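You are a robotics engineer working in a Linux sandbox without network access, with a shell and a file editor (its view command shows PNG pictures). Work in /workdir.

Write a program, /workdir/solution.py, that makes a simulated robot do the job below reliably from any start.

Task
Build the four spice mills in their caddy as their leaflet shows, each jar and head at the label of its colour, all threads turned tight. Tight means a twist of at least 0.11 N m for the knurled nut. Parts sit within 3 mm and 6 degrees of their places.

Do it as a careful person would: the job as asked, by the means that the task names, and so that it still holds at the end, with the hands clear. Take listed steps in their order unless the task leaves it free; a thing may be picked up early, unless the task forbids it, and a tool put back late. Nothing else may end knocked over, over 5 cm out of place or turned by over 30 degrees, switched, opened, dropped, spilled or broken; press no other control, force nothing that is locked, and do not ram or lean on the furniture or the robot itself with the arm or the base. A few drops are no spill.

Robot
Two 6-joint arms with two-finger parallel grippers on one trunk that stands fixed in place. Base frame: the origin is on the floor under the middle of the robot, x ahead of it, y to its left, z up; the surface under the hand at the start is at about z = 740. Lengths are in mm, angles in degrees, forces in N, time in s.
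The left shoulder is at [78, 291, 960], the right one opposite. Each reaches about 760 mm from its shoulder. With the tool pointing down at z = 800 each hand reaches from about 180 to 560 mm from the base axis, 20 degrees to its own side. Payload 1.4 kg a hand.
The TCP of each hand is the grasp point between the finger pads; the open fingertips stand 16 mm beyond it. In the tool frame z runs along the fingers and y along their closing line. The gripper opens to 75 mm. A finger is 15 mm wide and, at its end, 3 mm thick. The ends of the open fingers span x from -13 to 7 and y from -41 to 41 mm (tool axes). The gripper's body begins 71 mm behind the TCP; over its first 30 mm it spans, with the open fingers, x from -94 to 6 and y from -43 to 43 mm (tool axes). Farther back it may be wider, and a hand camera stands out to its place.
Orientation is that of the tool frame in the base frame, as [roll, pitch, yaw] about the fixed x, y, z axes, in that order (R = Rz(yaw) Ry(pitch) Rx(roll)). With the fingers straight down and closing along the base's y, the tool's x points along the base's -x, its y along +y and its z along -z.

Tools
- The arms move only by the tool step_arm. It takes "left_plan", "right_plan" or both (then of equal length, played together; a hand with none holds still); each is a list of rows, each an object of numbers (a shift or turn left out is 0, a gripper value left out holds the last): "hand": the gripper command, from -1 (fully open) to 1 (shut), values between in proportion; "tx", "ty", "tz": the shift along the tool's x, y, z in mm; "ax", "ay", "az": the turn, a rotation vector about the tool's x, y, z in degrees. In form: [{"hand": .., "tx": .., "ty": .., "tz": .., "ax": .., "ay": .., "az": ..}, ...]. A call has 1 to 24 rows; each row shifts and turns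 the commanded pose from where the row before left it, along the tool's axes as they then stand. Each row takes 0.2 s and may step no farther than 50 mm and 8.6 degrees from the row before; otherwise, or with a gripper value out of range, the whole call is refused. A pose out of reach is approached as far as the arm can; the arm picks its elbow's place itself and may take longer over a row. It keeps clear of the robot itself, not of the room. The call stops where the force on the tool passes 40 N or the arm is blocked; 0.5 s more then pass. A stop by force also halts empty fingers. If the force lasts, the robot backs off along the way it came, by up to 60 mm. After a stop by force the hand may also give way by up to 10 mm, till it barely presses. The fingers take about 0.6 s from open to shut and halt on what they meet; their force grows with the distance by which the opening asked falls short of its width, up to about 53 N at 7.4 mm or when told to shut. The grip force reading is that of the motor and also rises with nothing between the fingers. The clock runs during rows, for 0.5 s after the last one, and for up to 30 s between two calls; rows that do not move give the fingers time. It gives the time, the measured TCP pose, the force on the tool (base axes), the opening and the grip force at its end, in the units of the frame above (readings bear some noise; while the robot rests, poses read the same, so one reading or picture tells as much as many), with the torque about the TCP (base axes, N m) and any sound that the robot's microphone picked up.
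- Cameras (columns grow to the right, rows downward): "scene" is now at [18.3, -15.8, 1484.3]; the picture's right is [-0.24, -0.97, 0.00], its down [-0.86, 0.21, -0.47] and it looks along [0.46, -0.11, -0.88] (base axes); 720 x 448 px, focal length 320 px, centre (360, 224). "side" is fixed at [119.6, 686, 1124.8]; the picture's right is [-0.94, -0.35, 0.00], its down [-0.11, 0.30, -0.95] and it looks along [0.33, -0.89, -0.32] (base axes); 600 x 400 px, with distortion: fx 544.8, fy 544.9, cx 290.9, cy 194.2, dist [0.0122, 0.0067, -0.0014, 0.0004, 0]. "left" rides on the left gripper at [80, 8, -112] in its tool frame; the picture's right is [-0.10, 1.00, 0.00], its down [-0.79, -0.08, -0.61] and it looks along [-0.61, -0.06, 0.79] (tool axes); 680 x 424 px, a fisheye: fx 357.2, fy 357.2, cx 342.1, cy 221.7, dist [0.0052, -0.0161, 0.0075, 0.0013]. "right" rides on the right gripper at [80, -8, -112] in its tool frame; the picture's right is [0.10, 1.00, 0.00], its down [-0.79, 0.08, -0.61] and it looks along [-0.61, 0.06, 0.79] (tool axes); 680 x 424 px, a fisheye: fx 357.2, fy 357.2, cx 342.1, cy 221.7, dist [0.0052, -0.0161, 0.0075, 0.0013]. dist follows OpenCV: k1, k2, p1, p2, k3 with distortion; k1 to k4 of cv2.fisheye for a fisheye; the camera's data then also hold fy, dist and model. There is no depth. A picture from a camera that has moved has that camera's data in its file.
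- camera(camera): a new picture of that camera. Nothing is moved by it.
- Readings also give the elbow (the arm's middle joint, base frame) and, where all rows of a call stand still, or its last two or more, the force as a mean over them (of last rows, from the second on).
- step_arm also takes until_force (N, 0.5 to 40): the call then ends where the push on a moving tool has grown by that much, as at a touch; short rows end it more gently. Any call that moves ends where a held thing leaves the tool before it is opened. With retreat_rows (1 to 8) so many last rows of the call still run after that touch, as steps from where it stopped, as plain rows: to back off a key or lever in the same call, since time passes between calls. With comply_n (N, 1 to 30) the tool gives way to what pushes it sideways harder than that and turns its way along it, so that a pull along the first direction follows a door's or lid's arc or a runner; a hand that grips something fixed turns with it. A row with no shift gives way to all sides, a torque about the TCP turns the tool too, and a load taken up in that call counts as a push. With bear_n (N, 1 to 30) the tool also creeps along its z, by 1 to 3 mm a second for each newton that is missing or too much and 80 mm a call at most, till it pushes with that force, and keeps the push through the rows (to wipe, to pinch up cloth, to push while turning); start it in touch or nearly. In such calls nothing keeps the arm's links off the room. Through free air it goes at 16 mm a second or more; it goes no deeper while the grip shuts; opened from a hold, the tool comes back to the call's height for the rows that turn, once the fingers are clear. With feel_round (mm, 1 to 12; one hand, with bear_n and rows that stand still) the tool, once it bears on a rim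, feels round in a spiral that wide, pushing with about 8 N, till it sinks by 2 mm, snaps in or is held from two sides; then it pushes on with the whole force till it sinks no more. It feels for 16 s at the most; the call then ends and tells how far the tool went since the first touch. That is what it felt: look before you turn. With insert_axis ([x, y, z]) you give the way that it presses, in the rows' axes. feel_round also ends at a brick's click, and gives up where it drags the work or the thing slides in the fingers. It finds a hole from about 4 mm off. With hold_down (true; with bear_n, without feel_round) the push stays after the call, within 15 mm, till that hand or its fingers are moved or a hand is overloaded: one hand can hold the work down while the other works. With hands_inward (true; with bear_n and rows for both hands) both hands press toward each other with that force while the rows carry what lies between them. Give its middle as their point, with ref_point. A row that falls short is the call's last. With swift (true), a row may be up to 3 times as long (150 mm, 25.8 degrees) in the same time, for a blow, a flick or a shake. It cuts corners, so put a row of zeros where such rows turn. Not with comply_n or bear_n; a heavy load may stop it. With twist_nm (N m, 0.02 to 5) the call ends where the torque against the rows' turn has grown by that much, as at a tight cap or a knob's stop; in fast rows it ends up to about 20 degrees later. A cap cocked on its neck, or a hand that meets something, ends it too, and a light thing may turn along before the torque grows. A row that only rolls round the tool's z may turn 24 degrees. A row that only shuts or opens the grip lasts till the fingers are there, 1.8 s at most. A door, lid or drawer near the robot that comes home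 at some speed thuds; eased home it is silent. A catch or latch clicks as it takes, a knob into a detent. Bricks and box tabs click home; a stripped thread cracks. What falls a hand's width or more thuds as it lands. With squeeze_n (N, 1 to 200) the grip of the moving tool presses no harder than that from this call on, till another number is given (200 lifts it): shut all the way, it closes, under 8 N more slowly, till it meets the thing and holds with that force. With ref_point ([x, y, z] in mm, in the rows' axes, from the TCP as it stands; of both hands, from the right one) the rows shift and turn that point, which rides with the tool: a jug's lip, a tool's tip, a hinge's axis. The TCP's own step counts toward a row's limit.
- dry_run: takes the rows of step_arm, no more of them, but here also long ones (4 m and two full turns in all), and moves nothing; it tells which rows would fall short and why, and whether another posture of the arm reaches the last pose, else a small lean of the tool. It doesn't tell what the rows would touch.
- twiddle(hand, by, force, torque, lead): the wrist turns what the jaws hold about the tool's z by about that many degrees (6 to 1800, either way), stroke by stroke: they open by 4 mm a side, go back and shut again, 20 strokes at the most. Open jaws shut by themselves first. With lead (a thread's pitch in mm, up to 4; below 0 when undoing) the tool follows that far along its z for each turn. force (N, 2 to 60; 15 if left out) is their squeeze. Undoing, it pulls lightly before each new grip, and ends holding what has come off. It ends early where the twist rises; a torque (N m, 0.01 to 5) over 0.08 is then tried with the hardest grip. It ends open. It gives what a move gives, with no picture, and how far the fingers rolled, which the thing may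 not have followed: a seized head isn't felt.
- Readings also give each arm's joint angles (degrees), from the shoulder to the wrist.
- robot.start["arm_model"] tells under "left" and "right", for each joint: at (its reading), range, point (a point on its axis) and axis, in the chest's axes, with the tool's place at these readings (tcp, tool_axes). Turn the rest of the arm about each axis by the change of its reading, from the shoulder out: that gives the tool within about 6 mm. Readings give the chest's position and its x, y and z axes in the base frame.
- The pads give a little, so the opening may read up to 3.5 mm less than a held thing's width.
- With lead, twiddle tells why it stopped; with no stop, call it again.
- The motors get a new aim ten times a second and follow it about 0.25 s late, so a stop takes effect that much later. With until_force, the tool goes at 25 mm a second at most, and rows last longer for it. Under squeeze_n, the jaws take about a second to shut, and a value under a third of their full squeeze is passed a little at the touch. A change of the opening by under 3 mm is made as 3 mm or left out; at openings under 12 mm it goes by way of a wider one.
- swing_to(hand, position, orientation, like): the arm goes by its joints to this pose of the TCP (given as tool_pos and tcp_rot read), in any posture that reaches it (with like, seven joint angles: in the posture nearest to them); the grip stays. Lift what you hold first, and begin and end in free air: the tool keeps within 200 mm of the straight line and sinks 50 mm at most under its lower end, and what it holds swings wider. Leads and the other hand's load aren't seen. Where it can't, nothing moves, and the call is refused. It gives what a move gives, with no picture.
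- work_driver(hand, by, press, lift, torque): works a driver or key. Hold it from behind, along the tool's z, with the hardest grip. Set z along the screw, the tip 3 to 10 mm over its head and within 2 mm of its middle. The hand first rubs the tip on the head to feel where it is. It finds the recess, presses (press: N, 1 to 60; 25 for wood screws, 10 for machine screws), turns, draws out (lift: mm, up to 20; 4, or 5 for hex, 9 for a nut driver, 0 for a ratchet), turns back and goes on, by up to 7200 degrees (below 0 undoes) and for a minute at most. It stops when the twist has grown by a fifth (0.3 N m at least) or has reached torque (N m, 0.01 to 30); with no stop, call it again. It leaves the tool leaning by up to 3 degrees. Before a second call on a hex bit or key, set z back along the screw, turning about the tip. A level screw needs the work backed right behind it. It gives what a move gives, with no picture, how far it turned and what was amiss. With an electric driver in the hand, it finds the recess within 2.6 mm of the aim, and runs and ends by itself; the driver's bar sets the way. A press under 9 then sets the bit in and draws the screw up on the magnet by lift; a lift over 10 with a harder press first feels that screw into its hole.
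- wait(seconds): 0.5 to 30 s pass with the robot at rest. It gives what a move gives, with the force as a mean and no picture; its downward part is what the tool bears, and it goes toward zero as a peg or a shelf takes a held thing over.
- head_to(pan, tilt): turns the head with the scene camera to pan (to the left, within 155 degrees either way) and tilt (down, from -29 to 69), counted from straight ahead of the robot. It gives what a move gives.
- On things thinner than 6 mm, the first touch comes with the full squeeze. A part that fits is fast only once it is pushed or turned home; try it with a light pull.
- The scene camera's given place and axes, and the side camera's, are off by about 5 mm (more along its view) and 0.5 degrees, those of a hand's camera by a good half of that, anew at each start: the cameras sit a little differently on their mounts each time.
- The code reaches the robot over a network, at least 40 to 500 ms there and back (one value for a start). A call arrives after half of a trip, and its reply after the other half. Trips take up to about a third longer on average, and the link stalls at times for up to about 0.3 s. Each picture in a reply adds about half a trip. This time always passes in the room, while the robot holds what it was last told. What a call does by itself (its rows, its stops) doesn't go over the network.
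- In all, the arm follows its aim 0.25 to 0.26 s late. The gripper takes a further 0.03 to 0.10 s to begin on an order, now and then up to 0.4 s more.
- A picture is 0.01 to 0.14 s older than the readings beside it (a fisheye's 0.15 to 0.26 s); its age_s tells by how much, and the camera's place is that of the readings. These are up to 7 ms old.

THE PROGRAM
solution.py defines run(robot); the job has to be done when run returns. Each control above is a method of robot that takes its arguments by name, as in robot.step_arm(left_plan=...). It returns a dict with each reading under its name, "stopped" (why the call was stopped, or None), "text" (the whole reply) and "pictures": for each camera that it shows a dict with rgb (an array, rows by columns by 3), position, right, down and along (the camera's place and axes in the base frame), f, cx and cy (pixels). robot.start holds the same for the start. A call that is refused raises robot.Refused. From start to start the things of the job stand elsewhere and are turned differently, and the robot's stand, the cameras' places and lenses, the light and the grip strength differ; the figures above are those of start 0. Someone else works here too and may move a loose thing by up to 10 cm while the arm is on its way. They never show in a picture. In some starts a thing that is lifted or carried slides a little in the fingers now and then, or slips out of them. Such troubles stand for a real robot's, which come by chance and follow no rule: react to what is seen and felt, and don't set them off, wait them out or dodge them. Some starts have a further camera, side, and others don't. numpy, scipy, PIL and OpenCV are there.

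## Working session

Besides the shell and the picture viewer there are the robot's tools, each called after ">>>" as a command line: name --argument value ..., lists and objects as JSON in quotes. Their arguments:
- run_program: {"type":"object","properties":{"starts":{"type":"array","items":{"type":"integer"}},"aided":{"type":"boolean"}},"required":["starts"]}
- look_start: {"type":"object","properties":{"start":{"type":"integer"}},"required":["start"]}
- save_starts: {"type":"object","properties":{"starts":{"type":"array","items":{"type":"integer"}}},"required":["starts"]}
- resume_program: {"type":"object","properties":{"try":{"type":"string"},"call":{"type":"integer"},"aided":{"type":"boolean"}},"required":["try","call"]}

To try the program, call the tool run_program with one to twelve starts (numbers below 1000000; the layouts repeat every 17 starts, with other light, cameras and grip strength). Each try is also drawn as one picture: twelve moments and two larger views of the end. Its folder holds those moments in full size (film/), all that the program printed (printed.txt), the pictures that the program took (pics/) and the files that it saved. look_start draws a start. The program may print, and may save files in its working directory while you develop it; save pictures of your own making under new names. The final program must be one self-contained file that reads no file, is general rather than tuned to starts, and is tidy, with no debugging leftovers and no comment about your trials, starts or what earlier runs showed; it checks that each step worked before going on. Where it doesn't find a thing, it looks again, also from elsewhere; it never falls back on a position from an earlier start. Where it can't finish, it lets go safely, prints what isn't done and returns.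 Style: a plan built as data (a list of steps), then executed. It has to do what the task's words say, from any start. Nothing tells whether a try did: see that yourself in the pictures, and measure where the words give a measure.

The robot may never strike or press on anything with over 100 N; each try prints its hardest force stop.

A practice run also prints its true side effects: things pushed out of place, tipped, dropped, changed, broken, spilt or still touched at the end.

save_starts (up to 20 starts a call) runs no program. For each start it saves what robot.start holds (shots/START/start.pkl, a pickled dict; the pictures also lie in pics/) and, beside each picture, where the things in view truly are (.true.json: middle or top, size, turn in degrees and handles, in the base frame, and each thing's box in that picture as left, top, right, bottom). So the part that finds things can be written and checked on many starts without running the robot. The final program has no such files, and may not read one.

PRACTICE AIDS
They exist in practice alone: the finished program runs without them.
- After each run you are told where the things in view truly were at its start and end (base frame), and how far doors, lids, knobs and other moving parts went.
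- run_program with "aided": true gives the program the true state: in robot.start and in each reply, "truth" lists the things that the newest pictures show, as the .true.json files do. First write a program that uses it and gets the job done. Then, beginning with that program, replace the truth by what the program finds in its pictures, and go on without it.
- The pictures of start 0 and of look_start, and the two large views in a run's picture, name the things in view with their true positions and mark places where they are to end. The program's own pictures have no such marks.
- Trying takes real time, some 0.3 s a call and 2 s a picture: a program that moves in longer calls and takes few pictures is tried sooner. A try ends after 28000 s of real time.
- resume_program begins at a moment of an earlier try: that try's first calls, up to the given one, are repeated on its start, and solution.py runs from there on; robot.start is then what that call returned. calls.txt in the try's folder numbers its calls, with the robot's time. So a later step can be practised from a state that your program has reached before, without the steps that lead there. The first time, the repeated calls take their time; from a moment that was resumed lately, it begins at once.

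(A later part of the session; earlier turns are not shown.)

```bash
cd /workdir; cat src/50_room.py src/55_plan.py
```

```text
# ---------------------------------------------------------------- keeping clear

def hand_balls(width):
    """Centres (tool frame) and radii of balls that stand for the hand, its wrist and its camera."""
    slices = [(16.5, -11, 3), (4, -17, 7), (-12, -28, 11), (-30, -42, 18), (-50, -64, 26), (-62, -90, 27)]
    balls = [(x, side * (width / 2 + y), z, 0) for z, back, thickness in slices
             for x in np.linspace(back, 6, 3) for y in (0, thickness) for side in (1, -1)]
    balls += [(x, y, -68, 2) for x in np.linspace(-92, 4, 5) for y in np.linspace(-40, 40, 5)]
    balls += [(-44, 0, -110, 42), (-44, 0, -166, 48), (15, 0, -122, 12), (45, 0, -122, 12), (84, 0, -118, 24)]
    return np.array(balls, float)


class Room:
    """What stands on and round the table, and the grips that have failed there in the present step."""

    CELL = 5.0
    # Seen from the caddy: the work area, and the place and heading of what bounds it behind, left and right.
    BAY = (-240, 205, -430, 470)
    WALLS = [(213, -70, 0), (760, 500, 90), (680, -640, -90)]

    def __init__(self):
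        self.things = [Thing("bench", (15, 0, 872))]
        self.area, self.free, self.failed = AREA, None, []

    def furnish(self, caddy, points):
        """Take in the caddy, its leaflet and the bay round them."""
        walls = [Thing("wall", caddy.place + caddy.axes @ [x, y, 0], caddy.axes @ about_z(yaw * DEG)) for x, y, yaw in self.WALLS]
        self.things += [caddy, *find_leaflet(points, caddy), *walls]
        self.area = np.repeat(caddy.place[:2], 2) + self.BAY

    def without(self, *things):
        return [thing for thing in self.things if thing not in things]

    def parts(self, kind):
        return [thing for thing in self.things if thing.kind == kind]

    def bare(self, views, things):
        """Which cells of the table look bare or lie by a known thing, and how many of the views show each."""
        cells = level_cells(self.area, self.CELL, TABLE)
        solid = [thing for thing in things if thing.kind in ("caddy", *TOPS)]
        apart = np.min([thing.distance(cells + 5 * UP) for thing in solid], 0)
        votes, count, hidden = 0, np.zeros(apart.shape), covered_by(solid)
        for view in views:
            pixels = view.project(cells)
            seen = view.shows(pixels)
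            seen[seen] = ~hidden(view, cells[seen])
            logs = np.log(sample(cv2.blur(view.rgb, (3, 3)), pixels) + 8.0)
            tint, bare = logs[..., 2] - logs[..., 0], seen & (apart > 8) & (apart < 20)
            if bare.sum() > 30:
                usual = np.median(tint[bare])
                votes, count = votes + (seen & (np.abs(tint - usual) < max(0.5 * abs(usual), 0.08))), count + seen
        known = np.min([thing.distance(cells + 5 * UP) for thing in things], 0) < 12
        return (votes > 0.35 * count) | known, count

    def map_table(self, views):
        """Note how far each spot of the table lies from anything that is not bare table or a known thing."""
        self.free = ndimage.distance_transform_edt(self.bare(views, self.things)[0]) * self.CELL

    def strays(self, views, known):
        """The places where something unknown now covers table that was bare."""
        bare, count = self.bare(views, known)
        labels, total = ndimage.label(~bare & (count > 1) & (self.free > self.CELL), np.ones((3, 3)))
        patches = [level_cells(self.area, self.CELL, TABLE)[labels == k + 1] for k in range(total)]
        return [patch.mean(0) for patch in patches if len(patch) > 3]

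    def shun(self, place):
        """Count a spot of the table as taken."""
        self.free = np.minimum(self.free, np.linalg.norm(level_cells(self.area, self.CELL, place[2]) - place, axis=-1))

    def bare_round(self, points):
        cells = (points[..., :2] - self.area[::2]) / self.CELL
        return ndimage.map_coordinates(self.free, np.moveaxis(cells, -1, 0), order=1, mode="nearest")

    def gap(self, tcp, rot, balls, things=None):
        """The least room (mm) that balls in the tool's frame have, at each of several poses; exact up to 30 mm."""
        points = tcp[..., None, :] + balls[:, :3] @ np.swapaxes(rot, -1, -2)
        x, y, z = np.moveaxis(points, -1, 0).astype(np.float32, order="C")
        room, reach = z - TABLE + 4, (balls[:, 3] + 30).astype(np.float32)
        extent = (np.linalg.norm(balls[:, :3], axis=1) + reach).max()
        for thing in self.things if things is None else things:
            if thing.kind in TOPS and not thing.lying:
                (a, b, c), size = thing.place.tolist(), reach + 30
                near = (np.abs(x - a) < size) & (np.abs(y - b) < size) & (z < c + SOLIDS[thing.kind][-1][5] + reach)
            else:
                near = thing.distance(tcp) < extent
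            if near.any():
                room[near] = np.minimum(room[near], thing.distance(points[near]))
        return (room - balls[:, 3]).min(-1)

    def hand_gap(self, arm, tcp, rot, balls, things=None):
        """The least room that an arm's knuckle and the balls of its hand have, also from its shoulder and the other arm."""
        things = [*(self.things if things is None else things), arm.mate]
        knuckle = self.gap(arm.chain.knuckle(tcp, rot), rot, np.array([[0, 0, 0, 36.0]]), things)
        shoulder = np.linalg.norm(tcp + rot @ arm.mount[0] - arm.chain.shoulder(), axis=-1) - 85
        return np.min([knuckle, shoulder, self.gap(tcp, rot, balls, things)], 0)

    def crowding(self, tcp, rot, balls):
        """How far (mm) low parts of the hand come into the unknown things on the table."""
        points = tcp[..., None, :] + balls[:, :3] @ np.swapaxes(rot, -1, -2)
        depth = np.minimum(TABLE + 30 - points[..., 2], 8 - self.bare_round(points)) + balls[:, 3]
        return np.clip(depth.max(-1), 0, 10)


def find_leaflet(points, caddy):
    """The leaning plane of features behind the caddy."""
    local = (points - caddy.place) @ caddy.axes
    local = local[(np.abs(local - [170, 0, 180]) < [140, 280, 130]).all(1)]
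    terms, weights = np.c_[np.ones(len(local)), local[:, 1:]], np.ones(len(local))
    if len(local) < 100:
        return []
    for scale in (30, 10, 5, 3, 2, 2):
        plane = np.linalg.lstsq(terms * weights[:, None], local[:, 0] * weights, rcond=None)[0]
        weights = 1 / (1 + ((local[:, 0] - terms @ plane) / scale) ** 2)
    middles = span(100, 1)
    middle = middles[(np.clip(206 - np.abs(local[:, 1] - middles[:, None]), 0, 8) @ weights).argmax()]
    normal = unit(np.r_[1, -plane[1:]])
    level = unit(np.cross(UP, normal))
    foot = caddy.place + caddy.axes @ [plane[0] + plane[1] * middle, middle, 0]
    return [Thing("leaflet", foot, caddy.axes @ np.array([normal, level, np.cross(normal, level)]).T)]


# ---------------------------------------------------------------- choosing grips

PAD = np.array([-1.0, 0.0, 11.0])
# The height of the fingertips over a thing's foot, its width there, the opening, the squeeze and its mass (kg).
Hold = namedtuple("Hold", "height width opening squeeze mass")
GRIPS = {"jar": Hold(49, 44.7, 68, 30, 0.2), "ring": Hold(8, 29.4, 46, 15, 0.01), "cone": Hold(17.5, 14.3, 32, 25, 0.01),
         "head": Hold(10, 44.7, 62, 18, 0.03), "nut": Hold(2.5, 21.2, 38, 30, 0.01)}
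HOPELESS = 100.0
# Leans (degrees) of the tool from the axis of a standing thing, and of a lying one.
LEANS = np.arange(-15, 56, 5)
TIPPED = np.r_[np.arange(-110, -29, 10), np.arange(30, 111, 10)]
HEADINGS = span(135, 7.5) * DEG
RISES = np.array([0, 15, 30, 45, 65, 85, 105, 125, 150.0])


def grip_pose(thing, rot):
    """Where the TCP stands when the tool, with these axes, holds a thing with its fingertips off the table."""
    hold, axis = GRIPS[thing.kind], thing.axes[:, 2]
    tips = rot @ (np.array([[4.5, 0, 16], [-10, 0, 16]]) - PAD).T
    along, lift = hold.height - (axis @ tips).min(-1), np.maximum(2.5 - hold.width / 2 - (UP @ tips).min(-1), 0)
    return thing.place + along[..., None] * axis + lift[..., None] * (UP - axis) - rot @ PAD


def lane(tcp, rot, rise):
    """The way out of a working pose: straight up at first, then also back along the tool."""
    rise = np.asarray(rise)[..., None]
    return tcp + np.minimum(rise, 45) * UP + np.maximum(rise - 45, 0) * unit(UP - rot[..., 2])


def posture_cost(arm, q):
    low, high = arm.chain.limits.T + arm.offsets
    tight = np.minimum(np.minimum(q - low, high - q).min(-1), (q[..., 2] - arm.offsets[2] - STRAIGHT - 12 * DEG) / 2) / DEG
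    return np.maximum(12 - tight, 0) / 8 + ((q[..., 4] / DEG - 90) / 45) ** 2 + (q[..., 5] / DEG / 90) ** 2


class Grip:
    """A way for an arm to hold a thing: the lean from its axis, the tool's axes, the lane's length, the room to turn."""

    def __init__(self, arm, lean, rot, opening, rise, arc, cost):
        self.arm, self.lean, self.rot, self.opening = arm, lean, rot, opening
        self.rise, self.arc, self.cost = rise, arc, cost

    def pose(self, thing, rise=0.0):
        return lane(grip_pose(thing, self.rot), self.rot, rise), self.rot


def free_arcs(room, arm, nut, rot, others):
    """For each lean and heading, how far the tool can turn clockwise about a nut."""
    free = True
    for rise in (-4, 14):
        tcp = grip_pose(nut, rot) + rise * UP
        free &= arm.serves(tcp, rot) & (room.hand_gap(arm, tcp, rot, hand_balls(GRIPS["nut"].opening), others) > 6)
    free = free.reshape(-1, len(HEADINGS))
    arcs = np.zeros(free.shape)
    for k in range(1, len(HEADINGS)):
        arcs[:, k] = (arcs[:, k - 1] + HEADINGS[k] - HEADINGS[k - 1]) * (free[:, k] & free[:, k - 1])
    return np.minimum(arcs, 180 * DEG).ravel()


def grips_at(room, arm, thing, beside, leans, opening):
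    """The usable grips on a thing, among the things beside it; its supports may be touched."""
    if thing.lying:
        headings, slants = np.pi * (leans < 0), leans - 90 * np.sign(leans)
        rot = thing.axes @ attitude(headings, leans * DEG)
    else:
        leans, headings = lattice(leans, thing.yaw + span(180, 90) * DEG if thing.kind == "jar" else HEADINGS).T
        rot, slants = attitude(headings, leans * DEG), leans
    others = [other for other in beside if other not in thing.supports]
    screwed = thing.kind == "nut" and bool(thing.supports)
    arcs = free_arcs(room, arm, thing, rot, others) if screwed else np.full(len(rot), np.pi)
    tcp = lane(grip_pose(thing, rot)[:, None], rot[:, None], RISES)
    reached = arm.serves(tcp, np.broadcast_to(rot[:, None], tcp.shape + (3,)))
    kept = reached[:, :4].all(1) & (arcs > 50 * DEG)
    if not kept.any():
        return []
    leans, arcs, rot, tcp, reached = leans[kept], arcs[kept], rot[kept][:, None], tcp[kept], reached[kept]
    sideways = np.abs(wrap(headings[kept] - thing.yaw)) > 45 * DEG
    balls = hand_balls(opening)
    carried = thing.place + tcp - tcp[:, :1], thing.axes, np.pad(thing.hull(), ((0, 0), (0, 1)))
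    gap = room.hand_gap(arm, tcp, rot, balls, others)
    gap[:, 0] = np.minimum(gap[:, 0], room.gap(tcp[:, 0], rot[:, 0], hand_balls(0), others))
    gap[:, 1:] = np.minimum(gap, room.gap(*carried, others))[:, 1:]
    spare = np.minimum(room.hand_gap(arm, tcp, rot, balls, [*beside, thing]), room.gap(*carried, beside))
    least = np.minimum.accumulate(gap, 1)
    usable = np.cumprod(reached, 1) * (least > -4) * (spare > 8) * (RISES >= 45)
    cramped = np.maximum(20 - spare, 0) / 4 + np.maximum(10 - least, 0) / 3 + np.maximum(3 - least, 0)
    end = np.where(usable, cramped, np.inf).argmin(1)
    cost = (posture_cost(arm, arm.chain.solve(tcp[:, 0], rot[:, 0])) + (1 + screwed) * ((slants[kept] - 10) / 25) ** 2
            + cramped[np.arange(len(end)), end] + room.crowding(tcp[:, 0], rot[:, 0], balls) / 3
            + (np.pi - arcs) / (35 * DEG) + (GRIPS[thing.kind].opening - opening) / 6)
    if thing.supports:
        cost += 5 * (sideways & (thing.kind == "jar")) + np.maximum(leans - 35, 0) / 2.5
    for failed in room.failed:
        cost += 2 * (failed.arm is arm) * (np.linalg.norm(turn_of(rot[:, 0] @ failed.rot.T), axis=1) < 25 * DEG)
    return [Grip(arm, leans[k], rot[k, 0], opening, RISES[end[k]], arcs[k], cost[k]) for k in np.flatnonzero(usable.any(1))]


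def grips_on(room, arms, thing, beside, leans=LEANS):
    """The best grip on a thing for each arm and lean; where room is short, also with the fingers less wide."""
    best, leans = {}, TIPPED if thing.lying else leans
    for opening in (GRIPS[thing.kind].opening, GRIPS[thing.kind].width + 11):
        if least_cost(best) > 6:
            for grip in [grip for arm in arms.values() for grip in grips_at(room, arm, thing, beside, leans, opening)]:
                key = grip.arm.side, grip.lean
                best[key] = min(grip, best.get(key, grip), key=lambda grip: grip.cost)
    return best


def least_cost(grips):
    return min((grip.cost for grip in grips.values()), default=HOPELESS)


def best_pair(takes, gives):
    """The cost and the two grips of the cheapest pair that has arm and lean in common."""
    pairs = [(takes[key].cost + gives[key].cost, takes[key], gives[key]) for key in takes if key in gives]
    return min(pairs, key=lambda pair: pair[0], default=(HOPELESS, None, None))


def cheapest(legs):
    """Of some legs, each a cost, two grips and an end, the one that costs least."""
    return min(legs, key=lambda leg: leg[0], default=(HOPELESS, None, None, None))


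def free_spots(room, beside, radius, count=14):
    """Bare spots of the table, spread out, those near both arms first."""
    cells = level_cells(room.area, 10.0, TABLE).reshape(-1, 3)
    space = np.min([other.distance(cells + 5 * UP) for other in beside] + [room.bare_round(cells)], 0) - radius
    merit = np.hypot(cells[:, 0] - 330, cells[:, 1] + 50) - 4 * np.minimum(space, 40)
    spots = []
    for k in np.argsort(merit):
        if space[k] > 15 and len(spots) < count and all(np.linalg.norm(cells[k] - spot) > 55 for spot in spots):
            spots.append(cells[k])
    return spots


def stops_for(room, arms, thing, beside, leans=LEANS):
    """The thing as it would stand on each bare spot, with the grips on it there."""
    for spot in free_spots(room, beside, np.linalg.norm(thing.hull()[:, :2], axis=1).max()):
        for yaw in span(30, 30) * DEG if thing.kind == "jar" else [0.0]:
            stop = stood(thing.kind, spot, yaw)
            yield stop, grips_on(room, arms, stop, beside, leans)


def plan_landing(room, arms, thing, takes):
    """How to stand a thing that is held in one of some grips: that grip, a grip to give it and its pose as it is let go.

    A squat thing may be let go aslant, for it falls upright. What cannot be stood is laid down for a better grip.
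    """
    beside, slack, legs = room.without(thing), 30 * (thing.kind != "jar"), []
    for stop, there in stops_for(room, arms, thing, beside, np.arange(-60, 61, 10)):
        for put, slant in itertools.product(there.values(), span(slack, 10)):
            take = takes.get((put.arm.side, put.lean + slant))
            if take:
                foot = stop.place + SOLIDS[thing.kind][0][3] * abs(np.sin(slant * DEG)) * UP
                aslant = Thing(thing.kind, foot, turn(slant * DEG * put.rot[:, 1]) @ stop.axes)
                legs.append((take.cost + put.cost + abs(slant) / 30, take, put, aslant))
    if cheapest(legs)[0] > 12:
        for spot in free_spots(room, beside, max(TOPS[thing.kind][0] / 2, 23)):
            for stop in [laid(thing.kind, spot, heading) for heading in np.arange(90, 271, 30) * DEG]:
                there = grips_on(room, arms, stop, beside)
                cost, take, put = best_pair(takes, there)
                retake = least_cost({key: grip for key, grip in there.items() if abs(grip.lean) <= 50 + 0.7 * slack})
                legs.append((cost + 9 + retake, take, put, stop))
    _, take, put, stop = cheapest(legs)
    if take is None:
        raise Trouble(f"there is no way to stand the {thing} on the table")
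    return take, put, stop


def plan_carry(room, arms, thing, goal):
    """The next leg on a thing's way to its goal: a grip to take it, a grip to give it and where it then stands.

    Where no one grip serves both ends well, the leg ends on a bare spot of the table.
    """
    beside = room.without(thing)
    takes, gives = grips_on(room, arms, thing, beside), grips_on(room, arms, goal, beside)
    legs = [(*best_pair(takes, gives), goal)]
    if legs[0][0] > least_cost(takes) + least_cost(gives) + 4:
        for stop, there in stops_for(room, arms, thing, beside):
            (first, take, put), (second, retake, _) = best_pair(takes, there), best_pair(there, gives)
            if take and retake:
                legs.append((3 + first + second - 0.5 * (put.cost + retake.cost), take, put, stop))
    _, take, give, end = cheapest(legs)
    if take is None:
        raise Trouble(f"no arm can {'bring' if takes else 'take'} the {thing}")
    return take, give, end
```

```bash
cd /workdir; cat src/60_job.py
```

```text
# ---------------------------------------------------------------- moving about and looking

# Poses for the first look round: TCP, heading, lean and sway.
SURVEY = {
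    "right": [(290, -460, 950, -10, -6, 0), (400, -470, 920, 25, 25, 6), (430, -350, 900, -30, 38, -5), (330, -330, 900, 45, 0, 5),
              (400, -260, 900, -55, 5, 0), (260, -200, 970, -15, -10, -8), (430, -180, 920, 5, 22, 8), (380, -120, 910, 70, 10, -6),
              (400, -60, 930, -40, 8, 0), (440, -20, 950, 15, 38, -6), (290, -30, 940, 45, -2, 8), (370, 70, 940, 10, 20, 0)],
    "left": [(280, 260, 970, -20, -8, 0), (420, 280, 940, -45, 15, 6), (450, 220, 950, 5, 38, -6), (370, 170, 930, 40, 5, 6),
             (260, 130, 960, -10, -6, -8), (430, 110, 930, -10, 20, 0), (380, 60, 930, -85, 8, -6), (450, 20, 940, -30, 40, 8),
             (370, 10, 930, 15, 14, 0), (290, -30, 940, -55, 4, 6), (380, -110, 925, -20, 30, -6)]}
SURE = {"jar": 0.55, "head": 0.78, "ring": 0.78, "cone": 0.62, "nut": 0.66, "caddy": 0.8}
OVERHEAD = 134.0


class Hands:
    """Both arms in their room; one works while the other waits aside."""

    def __init__(self, robot):
        self.arms = {side: Arm(robot, side) for side in ("left", "right")}
        self.room = Room()
        self.busy = None
        self.load = None

    def bulk(self, width):
        return hand_balls(width) if self.load is None else np.r_[hand_balls(width), self.load.balls()]

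    def travel(self, arm, tcp, rot, width=None):
        """Go to a pose in free air, drawing up over all that stands on the table."""
        if self.busy is not arm:
            self.park()
            arm.anchor()
        self.busy = arm
        ends, balls = (arm.links(), arm.joints_for(tcp, rot)), np.r_[self.bulk(arm.width), hand_balls(width or arm.width)]

        def drawn_up(q, share):
            high = q.copy()
            high[1:4] = 3 * DEG, 95 * DEG, min(q[1:4].sum() - 98 * DEG, arm.ranges()[1][3] - 6 * DEG)
            return q + share * (high - q)

        def poses(start, end):
            path = np.linspace(start, end, int(np.abs(end - start).max() / DEG / 2) + 2)
            return map(np.array, zip(*map(arm.chain.pose, path)))

        def gaps(start, end):
            return self.room.hand_gap(arm, *poses(start, end), balls)

        shares = (0, 0.1, 0.2, 0.35, 0.5, 0.75, 1)
        leads = [{share: gaps(q, drawn_up(q, share)) for share in shares} for q in ends]
        ways = []
        for pair in sorted(itertools.product(shares, shares), key=sum):
            vias = [drawn_up(q, share) for q, share in zip(ends, pair)]
            if self.room.gap(*poses(*vias), balls, []).min() < OVERHEAD and sum(pair) < 2:
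                continue
            gap = np.r_[leads[0][pair[0]], gaps(*vias), leads[1][pair[1]][::-1]]
            steps = np.arange(len(gap))
            wanted = np.minimum(24, np.minimum(gap[0] + 1.5 * steps, gap[-1] + 1.5 * steps[::-1]) - 4)
            ways.append(((gap - wanted).min(), vias))
            DEV.setdefault('gaps', {})[ways[-1][0]] = gap  #DEV
            if ways[-1][0] > 0:
                break
        spare, vias = max(ways, key=lambda way: way[0])
        g = DEV.pop('gaps')[spare]; spare < 0 and note('TIGHT WAY', round(spare, 1), 'least', round(g.min(), 1), 'at', g.argmin(), 'of', len(g))  #DEV
        if spare < -14:
            raise Trouble(f"the {arm.side} arm has no free way")
        goals = [via for via, end in zip(vias, ends) if np.abs(via - end).max() > DEG]
        arm.sweep(*goals, ends[1], hand=None if width is None else 1 - width / 37.5)

    def park(self):
        if self.busy is not None:
            self.travel(self.busy, *self.busy.aside)
            self.busy = None

    def look_at(self, place, unlike=(), distance=230, arms=None):
        """A new view of a place, from a clear line of sight and another side than some earlier views."""
        heading, lean, away = lattice(span(120, 15) * DEG, np.arange(-10, 51, 10) * DEG, distance + np.array([0, 50, 100, 160])).T
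        rot = attitude(heading, lean)
        sight = rot @ [-np.sin(17 * DEG), 0, np.cos(17 * DEG)]
        eye = place - away[:, None] * sight
        tcp = eye - rot @ [80, 0, -112]
        probes = place - np.arange(20, 200, 12.0)[:, None, None] * sight
        blocking = [thing for thing in self.room.things if thing.distance(place) > 12 or thing.kind not in TOPS]
        cost = away / 100 + ((np.arccos(-sight[:, 2]) / DEG - 35) / 25) ** 2
        cost += np.clip(12 - np.min([thing.distance(probes).min(0) for thing in blocking], 0), 0, 20) / 5
        for view in unlike:
            cost += np.maximum(40 - np.arccos(np.clip(sight @ unit(place - view.place), -1, 1)) / DEG, 0) / 12
        choices = []
        for arm in arms or self.arms.values():
            q = arm.chain.solve(tcp, rot)
            free = arm.reaches(q) & (self.room.hand_gap(arm, tcp, rot, hand_balls(75)) > 28)
            total = np.where(free, cost + 0.5 * posture_cost(arm, q) + 1.0 * (arm is not self.busy), np.inf)
            choices.append((total.min(), arm, total.argmin()))
        total, arm, k = min(choices, key=lambda choice: choice[0])
        if total == np.inf:
            return []
        self.travel(arm, tcp[k], rot[k], 75)
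        return [arm.look()]

    def move_frame(self, rot, shift, views):
        """Turn and shift the frame in which the arms, some views and the things are told."""
        for arm in self.arms.values():
            arm.chain.tilt, arm.chain.shift = rot @ arm.chain.tilt, rot @ arm.chain.shift + shift
        for view in views:
            view.tcp, view.tool = rot @ view.tcp + shift, rot @ view.tool
            view.place, view.axes = rot @ view.place + shift, rot @ view.axes
        for thing in self.room.things[1:]:
            thing.place = rot @ thing.place + shift

    def look_round(self):
        views = []
        for arm in self.arms.values():
            arm.hold_still()
            arm.sweep(arm.chain.solve(*arm.aside))
        for side, poses in SURVEY.items():
            arm = self.arms[side]
            for *tcp, heading, lean, sway in poses:
                arm.sweep(arm.chain.solve(np.array(tcp, float), attitude(heading * DEG, lean * DEG) @ turn([sway * DEG, 0, 0])))
                views.append(arm.look())
            arm.sweep(arm.chain.solve(*arm.aside))
        return views

    def take_stock(self, views, upward=0.0):
        """List the parts that the views show for sure; gives the doubtful ones that might make up the full count."""
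        jars = self.room.parts("jar")
        self.room.things = [thing for thing in self.room.things if thing.kind not in TOPS]
        doubtful = []
        for kind in TOPS:
            found = candidates(kind, views, self.room.area, self.room.things, jars if kind == "jar" else (), upward=upward)
            sure = [thing for thing in found if thing.score > SURE[kind] and thing.seen > 1][:4]
            note(kind, [(t.place.round().tolist(), round(t.score, 2), t.seen) for t in found[:6]])  #DEV
            self.room.things += sure
            doubtful += [thing for thing in found if thing not in sure][:2 * (4 - len(sure))]
        return doubtful

    def guesses(self, thing, views):
        """Where a part may be, by some views and by closer ones that are added to them: standing, or else fallen over."""
        known = self.room.without(thing)
        for found in candidates(thing.kind, views, self.room.area, known, count=6)[:3]:
            views += self.look_at(found.place, nearby(views, found.place, 300))
            yield refine(found, nearby(views, found.place), hidden=covered_by(known))
        if self.room.free is not None:
            for place in sorted(self.room.strays(views, known), key=lambda place: np.linalg.norm(place - thing.place))[:3]:
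                for _ in range(3):
                    views += self.look_at(place + 15 * UP, nearby(views, place, 280), 200)
                yield find_lying(thing.kind, nearby(views, place, 330), place, known)

    def search(self, thing):
        """Look for a loose part round its last place, then all over the table; gives the new views."""
        views, (front, back, right, left) = [], self.room.area
        near = lattice(thing.place[0] + np.array([-40, 40]), thing.place[1] + np.array([-50, 50]), [TABLE])
        for places in (near, lattice(np.linspace(front + 70, back - 90, 3), np.linspace(right + 60, left - 60, 6), [TABLE])):
            for place in places:
                views += self.look_at(place, nearby(views, place, 300), 280)
            for found in self.guesses(thing, views):
                note('candidate', found, found.place, found.axes[:, 2], round(found.score, 2), found.seen)  #DEV
                snap(f'candidate {found.kind} {found.score:.2f}', views[-1], found)  #DEV
                if found.score > max(SURE[thing.kind], 0.75 * found.lying) and found.seen > 1:
                    thing.place, thing.axes = found.place, found.axes
                    self.room.things = [*self.room.without(thing), thing]
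                    return views
        raise Trouble(f"the {thing} cannot be found")

    def survey(self):
        """Calibrate the arms, level their frame on the table and find everything."""
        self.park()
        self.room, views = Room(), self.look_round()
        points = calibrate(self.arms, views)
        self.caddy = find_caddy(views)
        if self.caddy.score < SURE["caddy"]:
            raise Trouble("the caddy was not found")
        self.room.furnish(self.caddy, points)
        self.move_frame(np.eye(3), (TABLE - self.caddy.place[2]) * UP, views)
        self.take_stock(views, upward=4)
        marks = np.array([thing.place for thing in self.room.things if thing.kind in ("caddy", "ring", "cone", "head")])
        middle = marks.mean(0)
        slope = np.linalg.lstsq(np.r_[marks[:, :2] - middle[:2], 100 * np.eye(2)], np.r_[marks[:, 2] - middle[2], 0, 0], rcond=None)[0]
        rot = turn([-slope[1], slope[0], 0])
        self.move_frame(rot, np.r_[middle[:2], TABLE] - rot @ middle, views)
        note('level', slope / DEG, middle, [round(t.place[2] - TABLE, 1) for t in self.room.things[1:]])  #DEV
        corners = [(-120, 330), (0, 330), (120, 290), (65, 100), (65, -100), (120, -290), (0, -330), (-120, -330)]
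        for x, y in corners * 2:
            place = self.caddy.place + self.caddy.axes @ [x, y, 10]
            good = [view for view in nearby(views, place, 330) if view.shows(view.project(place[None]))[0]
                    and not covered_by(self.room.things)(view, place[None])[0]]
            if len(good) < 3:
                views += self.look_at(place, good, 260)
        for _ in range(3):
            doubtful = self.take_stock(views)
            if not doubtful:
                break
            for thing in doubtful:
                views += self.look_at(thing.place, nearby(views, thing.place, 300))
        for kind in TOPS:
            while len(self.room.parts(kind)) < len(COLOURS):
                views += self.search(Thing(kind, self.caddy.place))
        refine(self.caddy, nearby(views, self.caddy.place), 1, 1, hidden=covered_by(self.room.without(self.caddy)))
        self.room.map_table(views)
        self.name_things(views)

    def name_things(self, views):
        patch = lattice(span(1, 0.5), span(1, 0.5))
        spots = {"head": circle(10, 30, 12)[0],
                 "jar": np.concatenate([np.c_[np.full(25, 22.5), patch * [15, 7] + [0, 40.5]] @ axes for axes in QUARTERS])}
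        for kind, points in spots.items():
            things = self.room.parts(kind)
            hidden = covered_by(self.room.things)
            seen = [colour_at(thing.place + points @ thing.axes.T, nearby(views, thing.place), hidden) for thing in things]
            for thing, colour in zip(things, name_colours(seen)):
                thing.colour = colour
            note(kind, seen, [t.colour for t in things])  #DEV
        labels = [self.caddy.place + np.c_[patch * [6, 28] + [LABELS, y], np.full(25, FLOOR)] @ self.caddy.axes.T for y in POCKETS]
        seen = [colour_at(points, nearby(views, self.caddy.place), covered_by(self.room.things)) for points in labels]
        self.pockets = dict(zip(name_colours(seen), POCKETS))
        note('pockets', seen, self.pockets)  #DEV
```

```bash
cd /workdir; cat src/70_skills.py
```

```text
# ---------------------------------------------------------------- taking and giving

# What a part is aimed by, and its seat over that thing's foot; over the seat, the heights of its mouth, aim and release.
WayIn = namedtuple("WayIn", "base seat mouth aim release")
WAYS_IN = {"jar": WayIn("caddy", FLOOR, 16, 32, 0), "ring": WayIn("jar", 85, 6.3, 45, 0.5), "cone": WayIn("jar", 85, 34.5, 50, 4),
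           "head": WayIn("jar", 83, 9, 45, 0.5), "nut": WayIn("head", 30, 5.8, 22, 0)}
NUDGES = [(0, 0), (0, 0), (1.5, 0), (-1.5, 0), (0, 1.5), (0, -1.5), (3, 0), (-3, 0)]
FAINT, ABSENT = 0.5, 0.3
# How far off (mm) a thing may be at the first view of it, at the second and at the last.
ROUGH, NEAR, FINE = 4.0, 2.0, 1.0
ASKEW = 12 * DEG


class Missing(Trouble):
    """A thing is not where it was last seen."""

    def __init__(self, thing):
        super().__init__(f"the {thing} is not where it was")
        self.thing = thing


class Unseen(Trouble):
    """A thing lies outside the picture, or behind something."""


def base_of(part):
    return next(thing for thing in part.supports if thing.kind == WAYS_IN[part.kind].base)


def mouth_of(goal):
    return goal.place + (WAYS_IN[goal.kind].mouth if goal.supports else 0.0) * UP


class Skills(Hands):
    """Taking, bringing and screwing, each steered by the hand's camera."""

    def __init__(self, robot):
        super().__init__(robot)
        self.mills = {colour: [] for colour in COLOURS}
        self.carried = self.grip = self.over = self.unchecked = None
        self.threaded = False

    def in_hand(self, arm):
        tcp, rot = arm.pose()
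        return Thing(self.load.kind, tcp + rot @ self.load.place, rot @ self.load.axes)

    def hold(self, arm, thing):
        tcp, rot = arm.pose()
        self.load = Thing(thing.kind, (thing.place - tcp) @ rot, rot.T @ thing.axes)

    def holds(self, arm, kind):
        return abs(arm.width - GRIPS[kind].width) < 3

    def locate(self, view, thing, doubt, hiding=()):
        turning = {"jar": 1.0, "caddy": 0.15}.get(thing.kind, 2.0 * thing.lying) * min(doubt, 3)
        hidden = covered_by([*self.room.without(thing), *hiding] + [thing] * int(thing.lying))
        found = fit(thing, view, (doubt, doubt, min(doubt, 2), 0, 0, turning), 2 + 2 * doubt, hidden)
        note('spot', thing, found.place - thing.place, round(wrap(found.yaw - thing.yaw, np.pi / 6) / DEG, 1), round(found.score, 2))  #DEV
        snap(f'spot {thing.kind} {found.score:.2f}', view, found, *hiding)  #DEV
        return found

    def spot(self, view, thing, doubt, hiding=()):
        """Correct where a standing thing is by a close view; gives the shift. The first view has to show it well."""
        found = self.locate(view, thing, doubt, hiding)
        if doubt == ROUGH and not found.seen:
            raise Unseen(f"the {thing} is out of sight")
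        if found.seen and found.score < (FAINT if doubt == ROUGH else ABSENT):
            raise Missing(thing)
        if found.score < FAINT:
            return np.zeros(3)
        shift = found.place - thing.place
        thing.place, thing.axes = found.place, found.axes
        return shift

    def check_neighbours(self, view, thing, shift):
        """Make sure that the loose things round a thing still stand where they did, or seem shifted as it does."""
        shifts = lattice(span(5, 1), span(5, 1), [0])
        scores = []  #DEV
        for other in self.room.without(thing):
            if other.kind in TOPS and not other.supports and np.linalg.norm(other.place - view.place) < 300:
                match = Match(OUTLINES[other.kind], [view], other.place, other.axes, covered_by(self.room.without(other)))
                whole = len(outline(OUTLINES[other.kind], (view.place - other.place) @ other.axes)[0])
                if match.count > 0.8 * whole:
                    score = match(other.place + np.r_[shifts, shifts + shift], other.axes).max()
                    scores.append((other.kind, round(float(score), 2)))  #DEV
                    if score < 0.4:
                        snap(f'neighbour {other.kind} {score:.2f}', view, other)  #DEV
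                        raise Missing(other)
        note('neighbours', scores)  #DEV

    def check_load(self, arm, view, doubt):
        """Correct how the load sits in the fingers by a view."""
        held, play = self.in_hand(arm), max(0.6 * doubt, 0.9)
        if not self.holds(arm, held.kind):
            snap(f'lost {held.kind}', view, held)  #DEV
            raise Trouble(f"the {held} has slipped out")
        found = fit(held, view, (play, 0.4, play, 0.4, 1.5 + play / 2, 0), 2 + play, frame=view.tool)
        if found.score < 0.85:
            found = max(found, fit_slid(held, view), key=lambda thing: thing.score)
        note('load', found.kind, (found.place - held.place) @ view.tool, turn_of(view.tool.T @ found.axes @ held.axes.T @ view.tool) / DEG, round(found.score, 2), arm.width)  #DEV
        snap(f'load {found.kind} {found.score:.2f}', view, found)  #DEV
        self.hold(arm, found)

    def take(self, thing, grip):
        """Go down a grip's lane, shut the fingers on a thing and lift it."""
        arm, hold, self.grip = grip.arm, GRIPS[thing.kind], grip
        self.travel(arm, *grip.pose(thing, grip.rise), grip.opening)
        view, yaw = arm.look(), thing.yaw
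        self.check_neighbours(view, thing, self.spot(view, thing, ROUGH))
        if thing.kind == "jar" or thing.lying:
            grip.rot = about_z(thing.yaw - yaw) @ grip.rot
        if grip.rise > 45:
            arm.glide(*grip.pose(thing, 45))
            self.spot(arm.look(), thing, NEAR)
        arm.glide(*grip.pose(thing, 3), free=False)
        self.spot(arm.look(), thing, NEAR)
        tcp, rot = grip.pose(thing, 1)
        arm.settle(tcp + rot @ PAD, rot, PAD, (1.2, 1.2, 1.2, 2, 2, 2.5))
        miss = arm.miss(tcp + rot @ PAD, rot, PAD)
        note('take miss', miss, felt(arm))  #DEV
        if np.linalg.norm(miss[:2]) > 5 or abs(miss[2]) > (10 if thing.kind == "jar" else 4):
            raise Trouble(f"the fingers do not get down to the {thing}")
        arm.shut(hold.squeeze)
        note('shut', felt(arm))  #DEV
        if not self.holds(arm, thing.kind):
            raise Trouble(f"the fingers did not get hold of the {thing}")
        self.hold(arm, thing)
        self.load.place[1], self.carried, arm.mass = 0, thing, hold.mass
        self.room.things.remove(thing)
        self.leave(thing, grip)
        note('lifted', self.load.place, felt(arm))  #DEV

    def leave(self, thing, grip):
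        for rise in sorted({45, grip.rise}):
            grip.arm.glide(*grip.pose(thing, rise))

    def withdraw(self, arm):
        """Draw the hand up out of wherever it is."""
        tcp, rot = arm.pose()
        if self.room.gap(tcp, rot, self.bulk(arm.width), []) > OVERHEAD:
            return
        way = lane(tcp, rot, RISES)
        usable = np.cumprod(arm.reaches(arm.chain.solve(way, np.tile(rot, (len(way), 1, 1))), 0.0))
        gaps = self.room.hand_gap(arm, way, rot, self.bulk(arm.width))
        end = RISES[np.argmax(usable * (100 + np.minimum(gaps, 20) + np.minimum(RISES, 45) / 5))]
        for rise in sorted({min(end, 45), end} - {0}):
            arm.glide(lane(tcp, rot, rise), rot)

    def tool_for(self, goal, rot):
        """The pose of the tool, near these axes, that brings the load to a goal."""
        righting = np.cross(rot @ self.load.axes[:, 2], goal.axes[:, 2])
        rot = turn(unit(righting) * min(np.linalg.norm(righting), ASKEW)) @ rot
        if goal.kind == "jar":
            axes = goal.axes.T @ rot @ self.load.axes
            rot = turn(-wrap(np.arctan2(axes[1, 0], axes[0, 0]), np.pi / 2) * goal.axes[:, 2]) @ rot
        return goal.place - rot @ self.load.place, rot

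    def sight(self, grip, goal, doubt):
        """Correct the load and its goal by a new view, and give that view."""
        view = grip.arm.look()
        self.check_load(grip.arm, view, doubt)
        if grip.rot @ self.load.axes[:, 2] @ goal.axes[:, 2] < np.cos(ASKEW if goal.supports else 2 * ASKEW):
            raise Trouble(f"the {self.carried} has swung in the fingers")
        if goal.supports:
            base = base_of(goal)
            offset = (goal.place - base.place) @ base.axes
            self.spot(view, base, doubt, [self.in_hand(grip.arm)])
            goal.place, goal.axes = base.place + base.axes @ offset, base.axes
        return view

    def lower(self, grip, goal, height, nudge=(0, 0)):
        """Steer the load toward a height over the mouth of its goal; gives how far aside and how high it then stands."""
        arm, rot = grip.arm, self.tool_for(goal, grip.rot)[1]
        aim = mouth_of(goal) + np.cross(rot[:, 1], UP) * nudge[0] + rot[:, 1] * nudge[1]
        arm.steer(aim + height * UP, rot, self.load.place, free=self.in_hand(arm).place[2] > aim[2] + 1.5)
        offset = self.in_hand(arm).place - aim
        note('lower', round(height, 1), nudge, offset, felt(arm))  #DEV
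        if arm.reply[arm.side + "_ft_force"][2] > 16 and offset[2] > 6:
            raise Trouble(f"something holds up the hand with the {self.carried}")
        return np.linalg.norm(offset[:2]), offset[2]

    def bring(self, grip, goal, aim):
        """Carry the load down a grip's lane to a height from which its goal is seen well."""
        arm, self.grip = grip.arm, grip
        tcp, rot = self.tool_for(goal, grip.rot)
        self.travel(arm, lane(tcp, rot, grip.rise), rot)
        self.over = goal
        try:
            self.sight(grip, goal, ROUGH)
            doubt = NEAR
        except Unseen:
            doubt = ROUGH
        if grip.rise > aim + 10 or doubt == ROUGH:
            for rise in sorted({max(aim, 45), aim}, reverse=True):
                tcp, rot = self.tool_for(goal, grip.rot)
                arm.glide(lane(tcp, rot, rise), rot)
            self.sight(grip, goal, doubt)

    def home_in(self, grip, goal, nudge=(0, 0)):
        """Bring the load to just over the mouth of its goal, correcting its aim as it sinks."""
        tcp, rot = self.tool_for(goal, grip.rot)
        grip.arm.glide(tcp + mouth_of(goal) - goal.place + 7 * UP, rot, 4, free=False)
        self.sight(grip, goal, FINE)
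        for wanted, near in ((4.5, 0.8), (3, 0.8), (2.5, 1.3), (2.5, 1.8), (2.5, 0)):
            aside, height = self.lower(grip, goal, wanted, nudge)
            if aside < near and height < 6:
                break

    def enters(self, grip, goal, nudge):
        """Come down gently on the mouth of a goal; tells whether the load went in."""
        self.home_in(grip, goal, nudge)
        for depth in (5.5, 7.5):
            aside, height = self.lower(grip, goal, -depth, nudge)
            if aside > 4 or height < max(-4.5, 2.8 - WAYS_IN[goal.kind].mouth):
                return aside <= 4
        return False

    def insert(self, grip, goal):
        """Bring the load through its mouth down to its seat, aiming anew where it is held up."""
        way = WAYS_IN[goal.kind]
        self.bring(grip, goal, way.aim)
        if not any(self.enters(grip, goal, nudge) for nudge in NUDGES):
            raise Trouble(f"the {goal} does not go in")
        for push in (0, 2, 4):
            if self.in_hand(grip.arm).place[2] > goal.place[2] + way.release + 2.5:
                tcp, rot = self.tool_for(goal, grip.rot)
                grip.arm.glide(tcp + (way.release - push) * UP, rot, 3, free=False)
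                note('seated', self.in_hand(grip.arm).place - goal.place, felt(grip.arm))  #DEV
        if self.in_hand(grip.arm).place[2] > goal.place[2] + way.release + 4:
            raise Trouble(f"the {goal} sticks on its way in")

    def let_go(self, arm, goal):
        """Open the fingers, and note that what they carried now stands at a goal."""
        thing = self.carried
        self.carried, self.load, self.over, self.threaded, arm.mass = None, None, None, False, 0.0
        thing.place, thing.axes, thing.supports = mouth_of(goal) if goal.kind == "nut" else goal.place, goal.axes, goal.supports
        self.room.things.append(thing)
        if thing.supports:
            self.mills[goal.colour].append(thing)
            self.unchecked = thing
        arm.open(min(GRIPS[goal.kind].width + 15, self.grip.opening))

    def set_down(self, grip, stop):
        """Put the load on the table; a spot where it does not get down is not tried again."""
        try:
            self.bring(grip, stop, 45)
            self.home_in(grip, stop)
            self.lower(grip, stop, -1)
            if self.lower(grip, stop, -3)[1] > 5:
                raise Trouble(f"the {stop} does not get down to the table")
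        except Trouble:
            self.room.shun(stop.place)
            raise
        self.let_go(grip.arm, stop if stop.lying else stood(stop.kind, stop.place, stop.yaw))
        self.leave(stop, grip)

    def seating(self, view, part, doubt):
        """How high (mm) and how aslant (degrees) a part stands in its seat, by a view."""
        base = base_of(part)
        part.place = part.place + self.spot(view, base, doubt)
        level = base.place[2] + WAYS_IN[part.kind].seat
        if part.kind != "jar":
            part.place[:2] = base.place[:2]
        play = {"jar": (1.2, 1.2, 3, 2, 2, 2), "nut": (0.15, 0.15, 2, 0.5, 0.5, 0)}.get(part.kind, (0.4, 0.4, 3, 2, 2, 0))
        found = fit(part, view, play, 4, covered_by(self.room.without(part)))
        height, slant = found.place[2] - level, np.arccos(found.axes[2, 2]) / DEG
        note('seating', part, found.place - part.place, 'height', round(height, 2), 'slant', round(slant, 1), 'score', round(found.score, 2))  #DEV
        snap(f'seat {part.kind} {found.score:.2f} h{height:.1f}', view, found, base)  #DEV
        if found.score < FAINT:
            raise Missing(part)
        part.place[2] = found.place[2] if part.kind == "nut" or height > 3.2 else level
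        if part.kind == "jar":
            part.place[:2], part.axes = found.place[:2], about_z(found.yaw)
        return height, slant

    def sits_right(self, view, part, doubt):
        height, slant = self.seating(view, part, doubt)
        return height < {"jar": 6.0, "nut": 7.5}.get(part.kind, 3.2) and slant < 5

    def swing(self, arm, place, point, rot, start, end):
        """Turn the tool about the upright through a place, where a point of the tool stays."""
        rots = about_z(np.r_[np.linspace(start, end, int(abs(end - start) / DEG / 6.5) + 2)[1:], end]) @ rot
        arm.follow(arm.joints_for(place - rots @ point, rots), free=False)
        return arm.reply[arm.side + "_moment"][2]

    def is_fast(self, grip, goal):
        """Pull lightly at the nut in hand; it is fast if the head stays put in the hand's view as the hand rises."""
        arm, head = grip.arm, base_of(goal)
        before = self.sight(grip, goal, NEAR).project(goal.place)
        note('nut offset', self.in_hand(arm).place - goal.place)  #DEV
        tcp, rot = arm.pose()
        for pull in (5, 8, 11, 14):
            arm.glide(tcp + pull * UP, rot, 2, free=False)
            if arm.pose()[0][2] > tcp[2] + 3:
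                break
        view = arm.look()
        after = view.project(self.locate(view, head, NEAR, [self.in_hand(arm)]).place + goal.place - head.place)
        note('pull', pull, arm.pose()[0] - tcp, 'moved', after - before, 'if loose', view.project(goal.place) - before, felt(arm))  #DEV
        if np.linalg.norm(after - before) > np.linalg.norm(after - view.project(goal.place)):
            return False
        arm.glide(tcp - UP, rot, 2, free=False)
        return True

    def start_thread(self, grip, goal):
        """Set the nut in hand on its spindle and give it a first turn, aiming anew till it is fast."""
        arm = grip.arm
        self.bring(grip, goal, WAYS_IN["nut"].aim)
        for nudge in NUDGES:
            self.home_in(grip, goal, nudge)
            self.threaded = True
            for depth in (2.5, 4.5):
                self.lower(grip, goal, -depth, nudge)
            rot, point = self.tool_for(goal, grip.rot)[1], self.load.place
            top = np.r_[self.in_hand(arm).place[:2], mouth_of(goal)[2]]
            self.swing(arm, top - 4.5 * UP, point, rot, 0, -grip.arc)
            note('first turn', self.in_hand(arm).place - goal.place, felt(arm))  #DEV
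            if self.is_fast(grip, goal):
                self.let_go(arm, goal)
            self.swing(arm, top + 5 * UP, point, rot, -grip.arc, 0)
            self.threaded = False
            if not self.carried:
                return
        raise Trouble("the nut does not take its thread")

    def turn_tight(self, nut, grip):
        """Turn a nut down by strokes, till it lies on its head and the twist has grown well past tight; gives that growth."""
        arm, rot = grip.arm, grip.rot
        point = (nut.place - grip.pose(nut)[0]) @ rot
        running, hard, squeeze, idle, peak = [0.06], [False], 35, 0, 0.0
        for _ in range(45):
            height, _ = self.seating(arm.look(), nut, NEAR)
            if sum(hard[-3:]) >= 2 and height < 1.5:
                return peak - np.median(running)
            idle += height < 0.4
            if idle > 2:
                squeeze, idle = min(squeeze + 10, 50), 0
            arm.settle(nut.place + 1.5 * UP, rot, point, (1.0, 1.0, 1.2, 2, 2, 5), 3)
            arm.shut(squeeze)
            if not self.holds(arm, "nut"):
                raise Trouble("the fingers did not get hold of the nut")
            tcp, now = arm.pose()
            held, angle = (nut.place - tcp) @ now * [1, 0, 1], 0.0
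            before, twists = felt(arm), []  #DEV
            while angle > 10 * DEG - grip.arc:
                end = max(angle - (np.pi if height > 1.5 else 15 * DEG if any(hard[-2:]) else 30 * DEG), -grip.arc)
                twist, angle = self.swing(arm, nut.place - 1.0 * UP, held, rot, angle, end), end
                twists.append(twist)  #DEV
                hard.append(height <= 1.5 and twist > np.median(running) + 0.15)
                if height > 1.5:
                    running.append(twist)
                else:
                    peak = max(peak, twist)
                if sum(hard[-3:]) >= 2:
                    break
            note('stroke', round(height, 2), squeeze, 'twists', twists, 'held', held - point, self.in_tool(arm, held) - nut.place, before, felt(arm))  #DEV
            arm.open(grip.opening)
            self.swing(arm, nut.place + 4 * UP, point, rot, angle, 0)
        raise Trouble("the nut does not get tight")

    def in_tool(self, arm, point):  #DEV
        tcp, rot = arm.pose(); return tcp + rot @ point  #DEV
```

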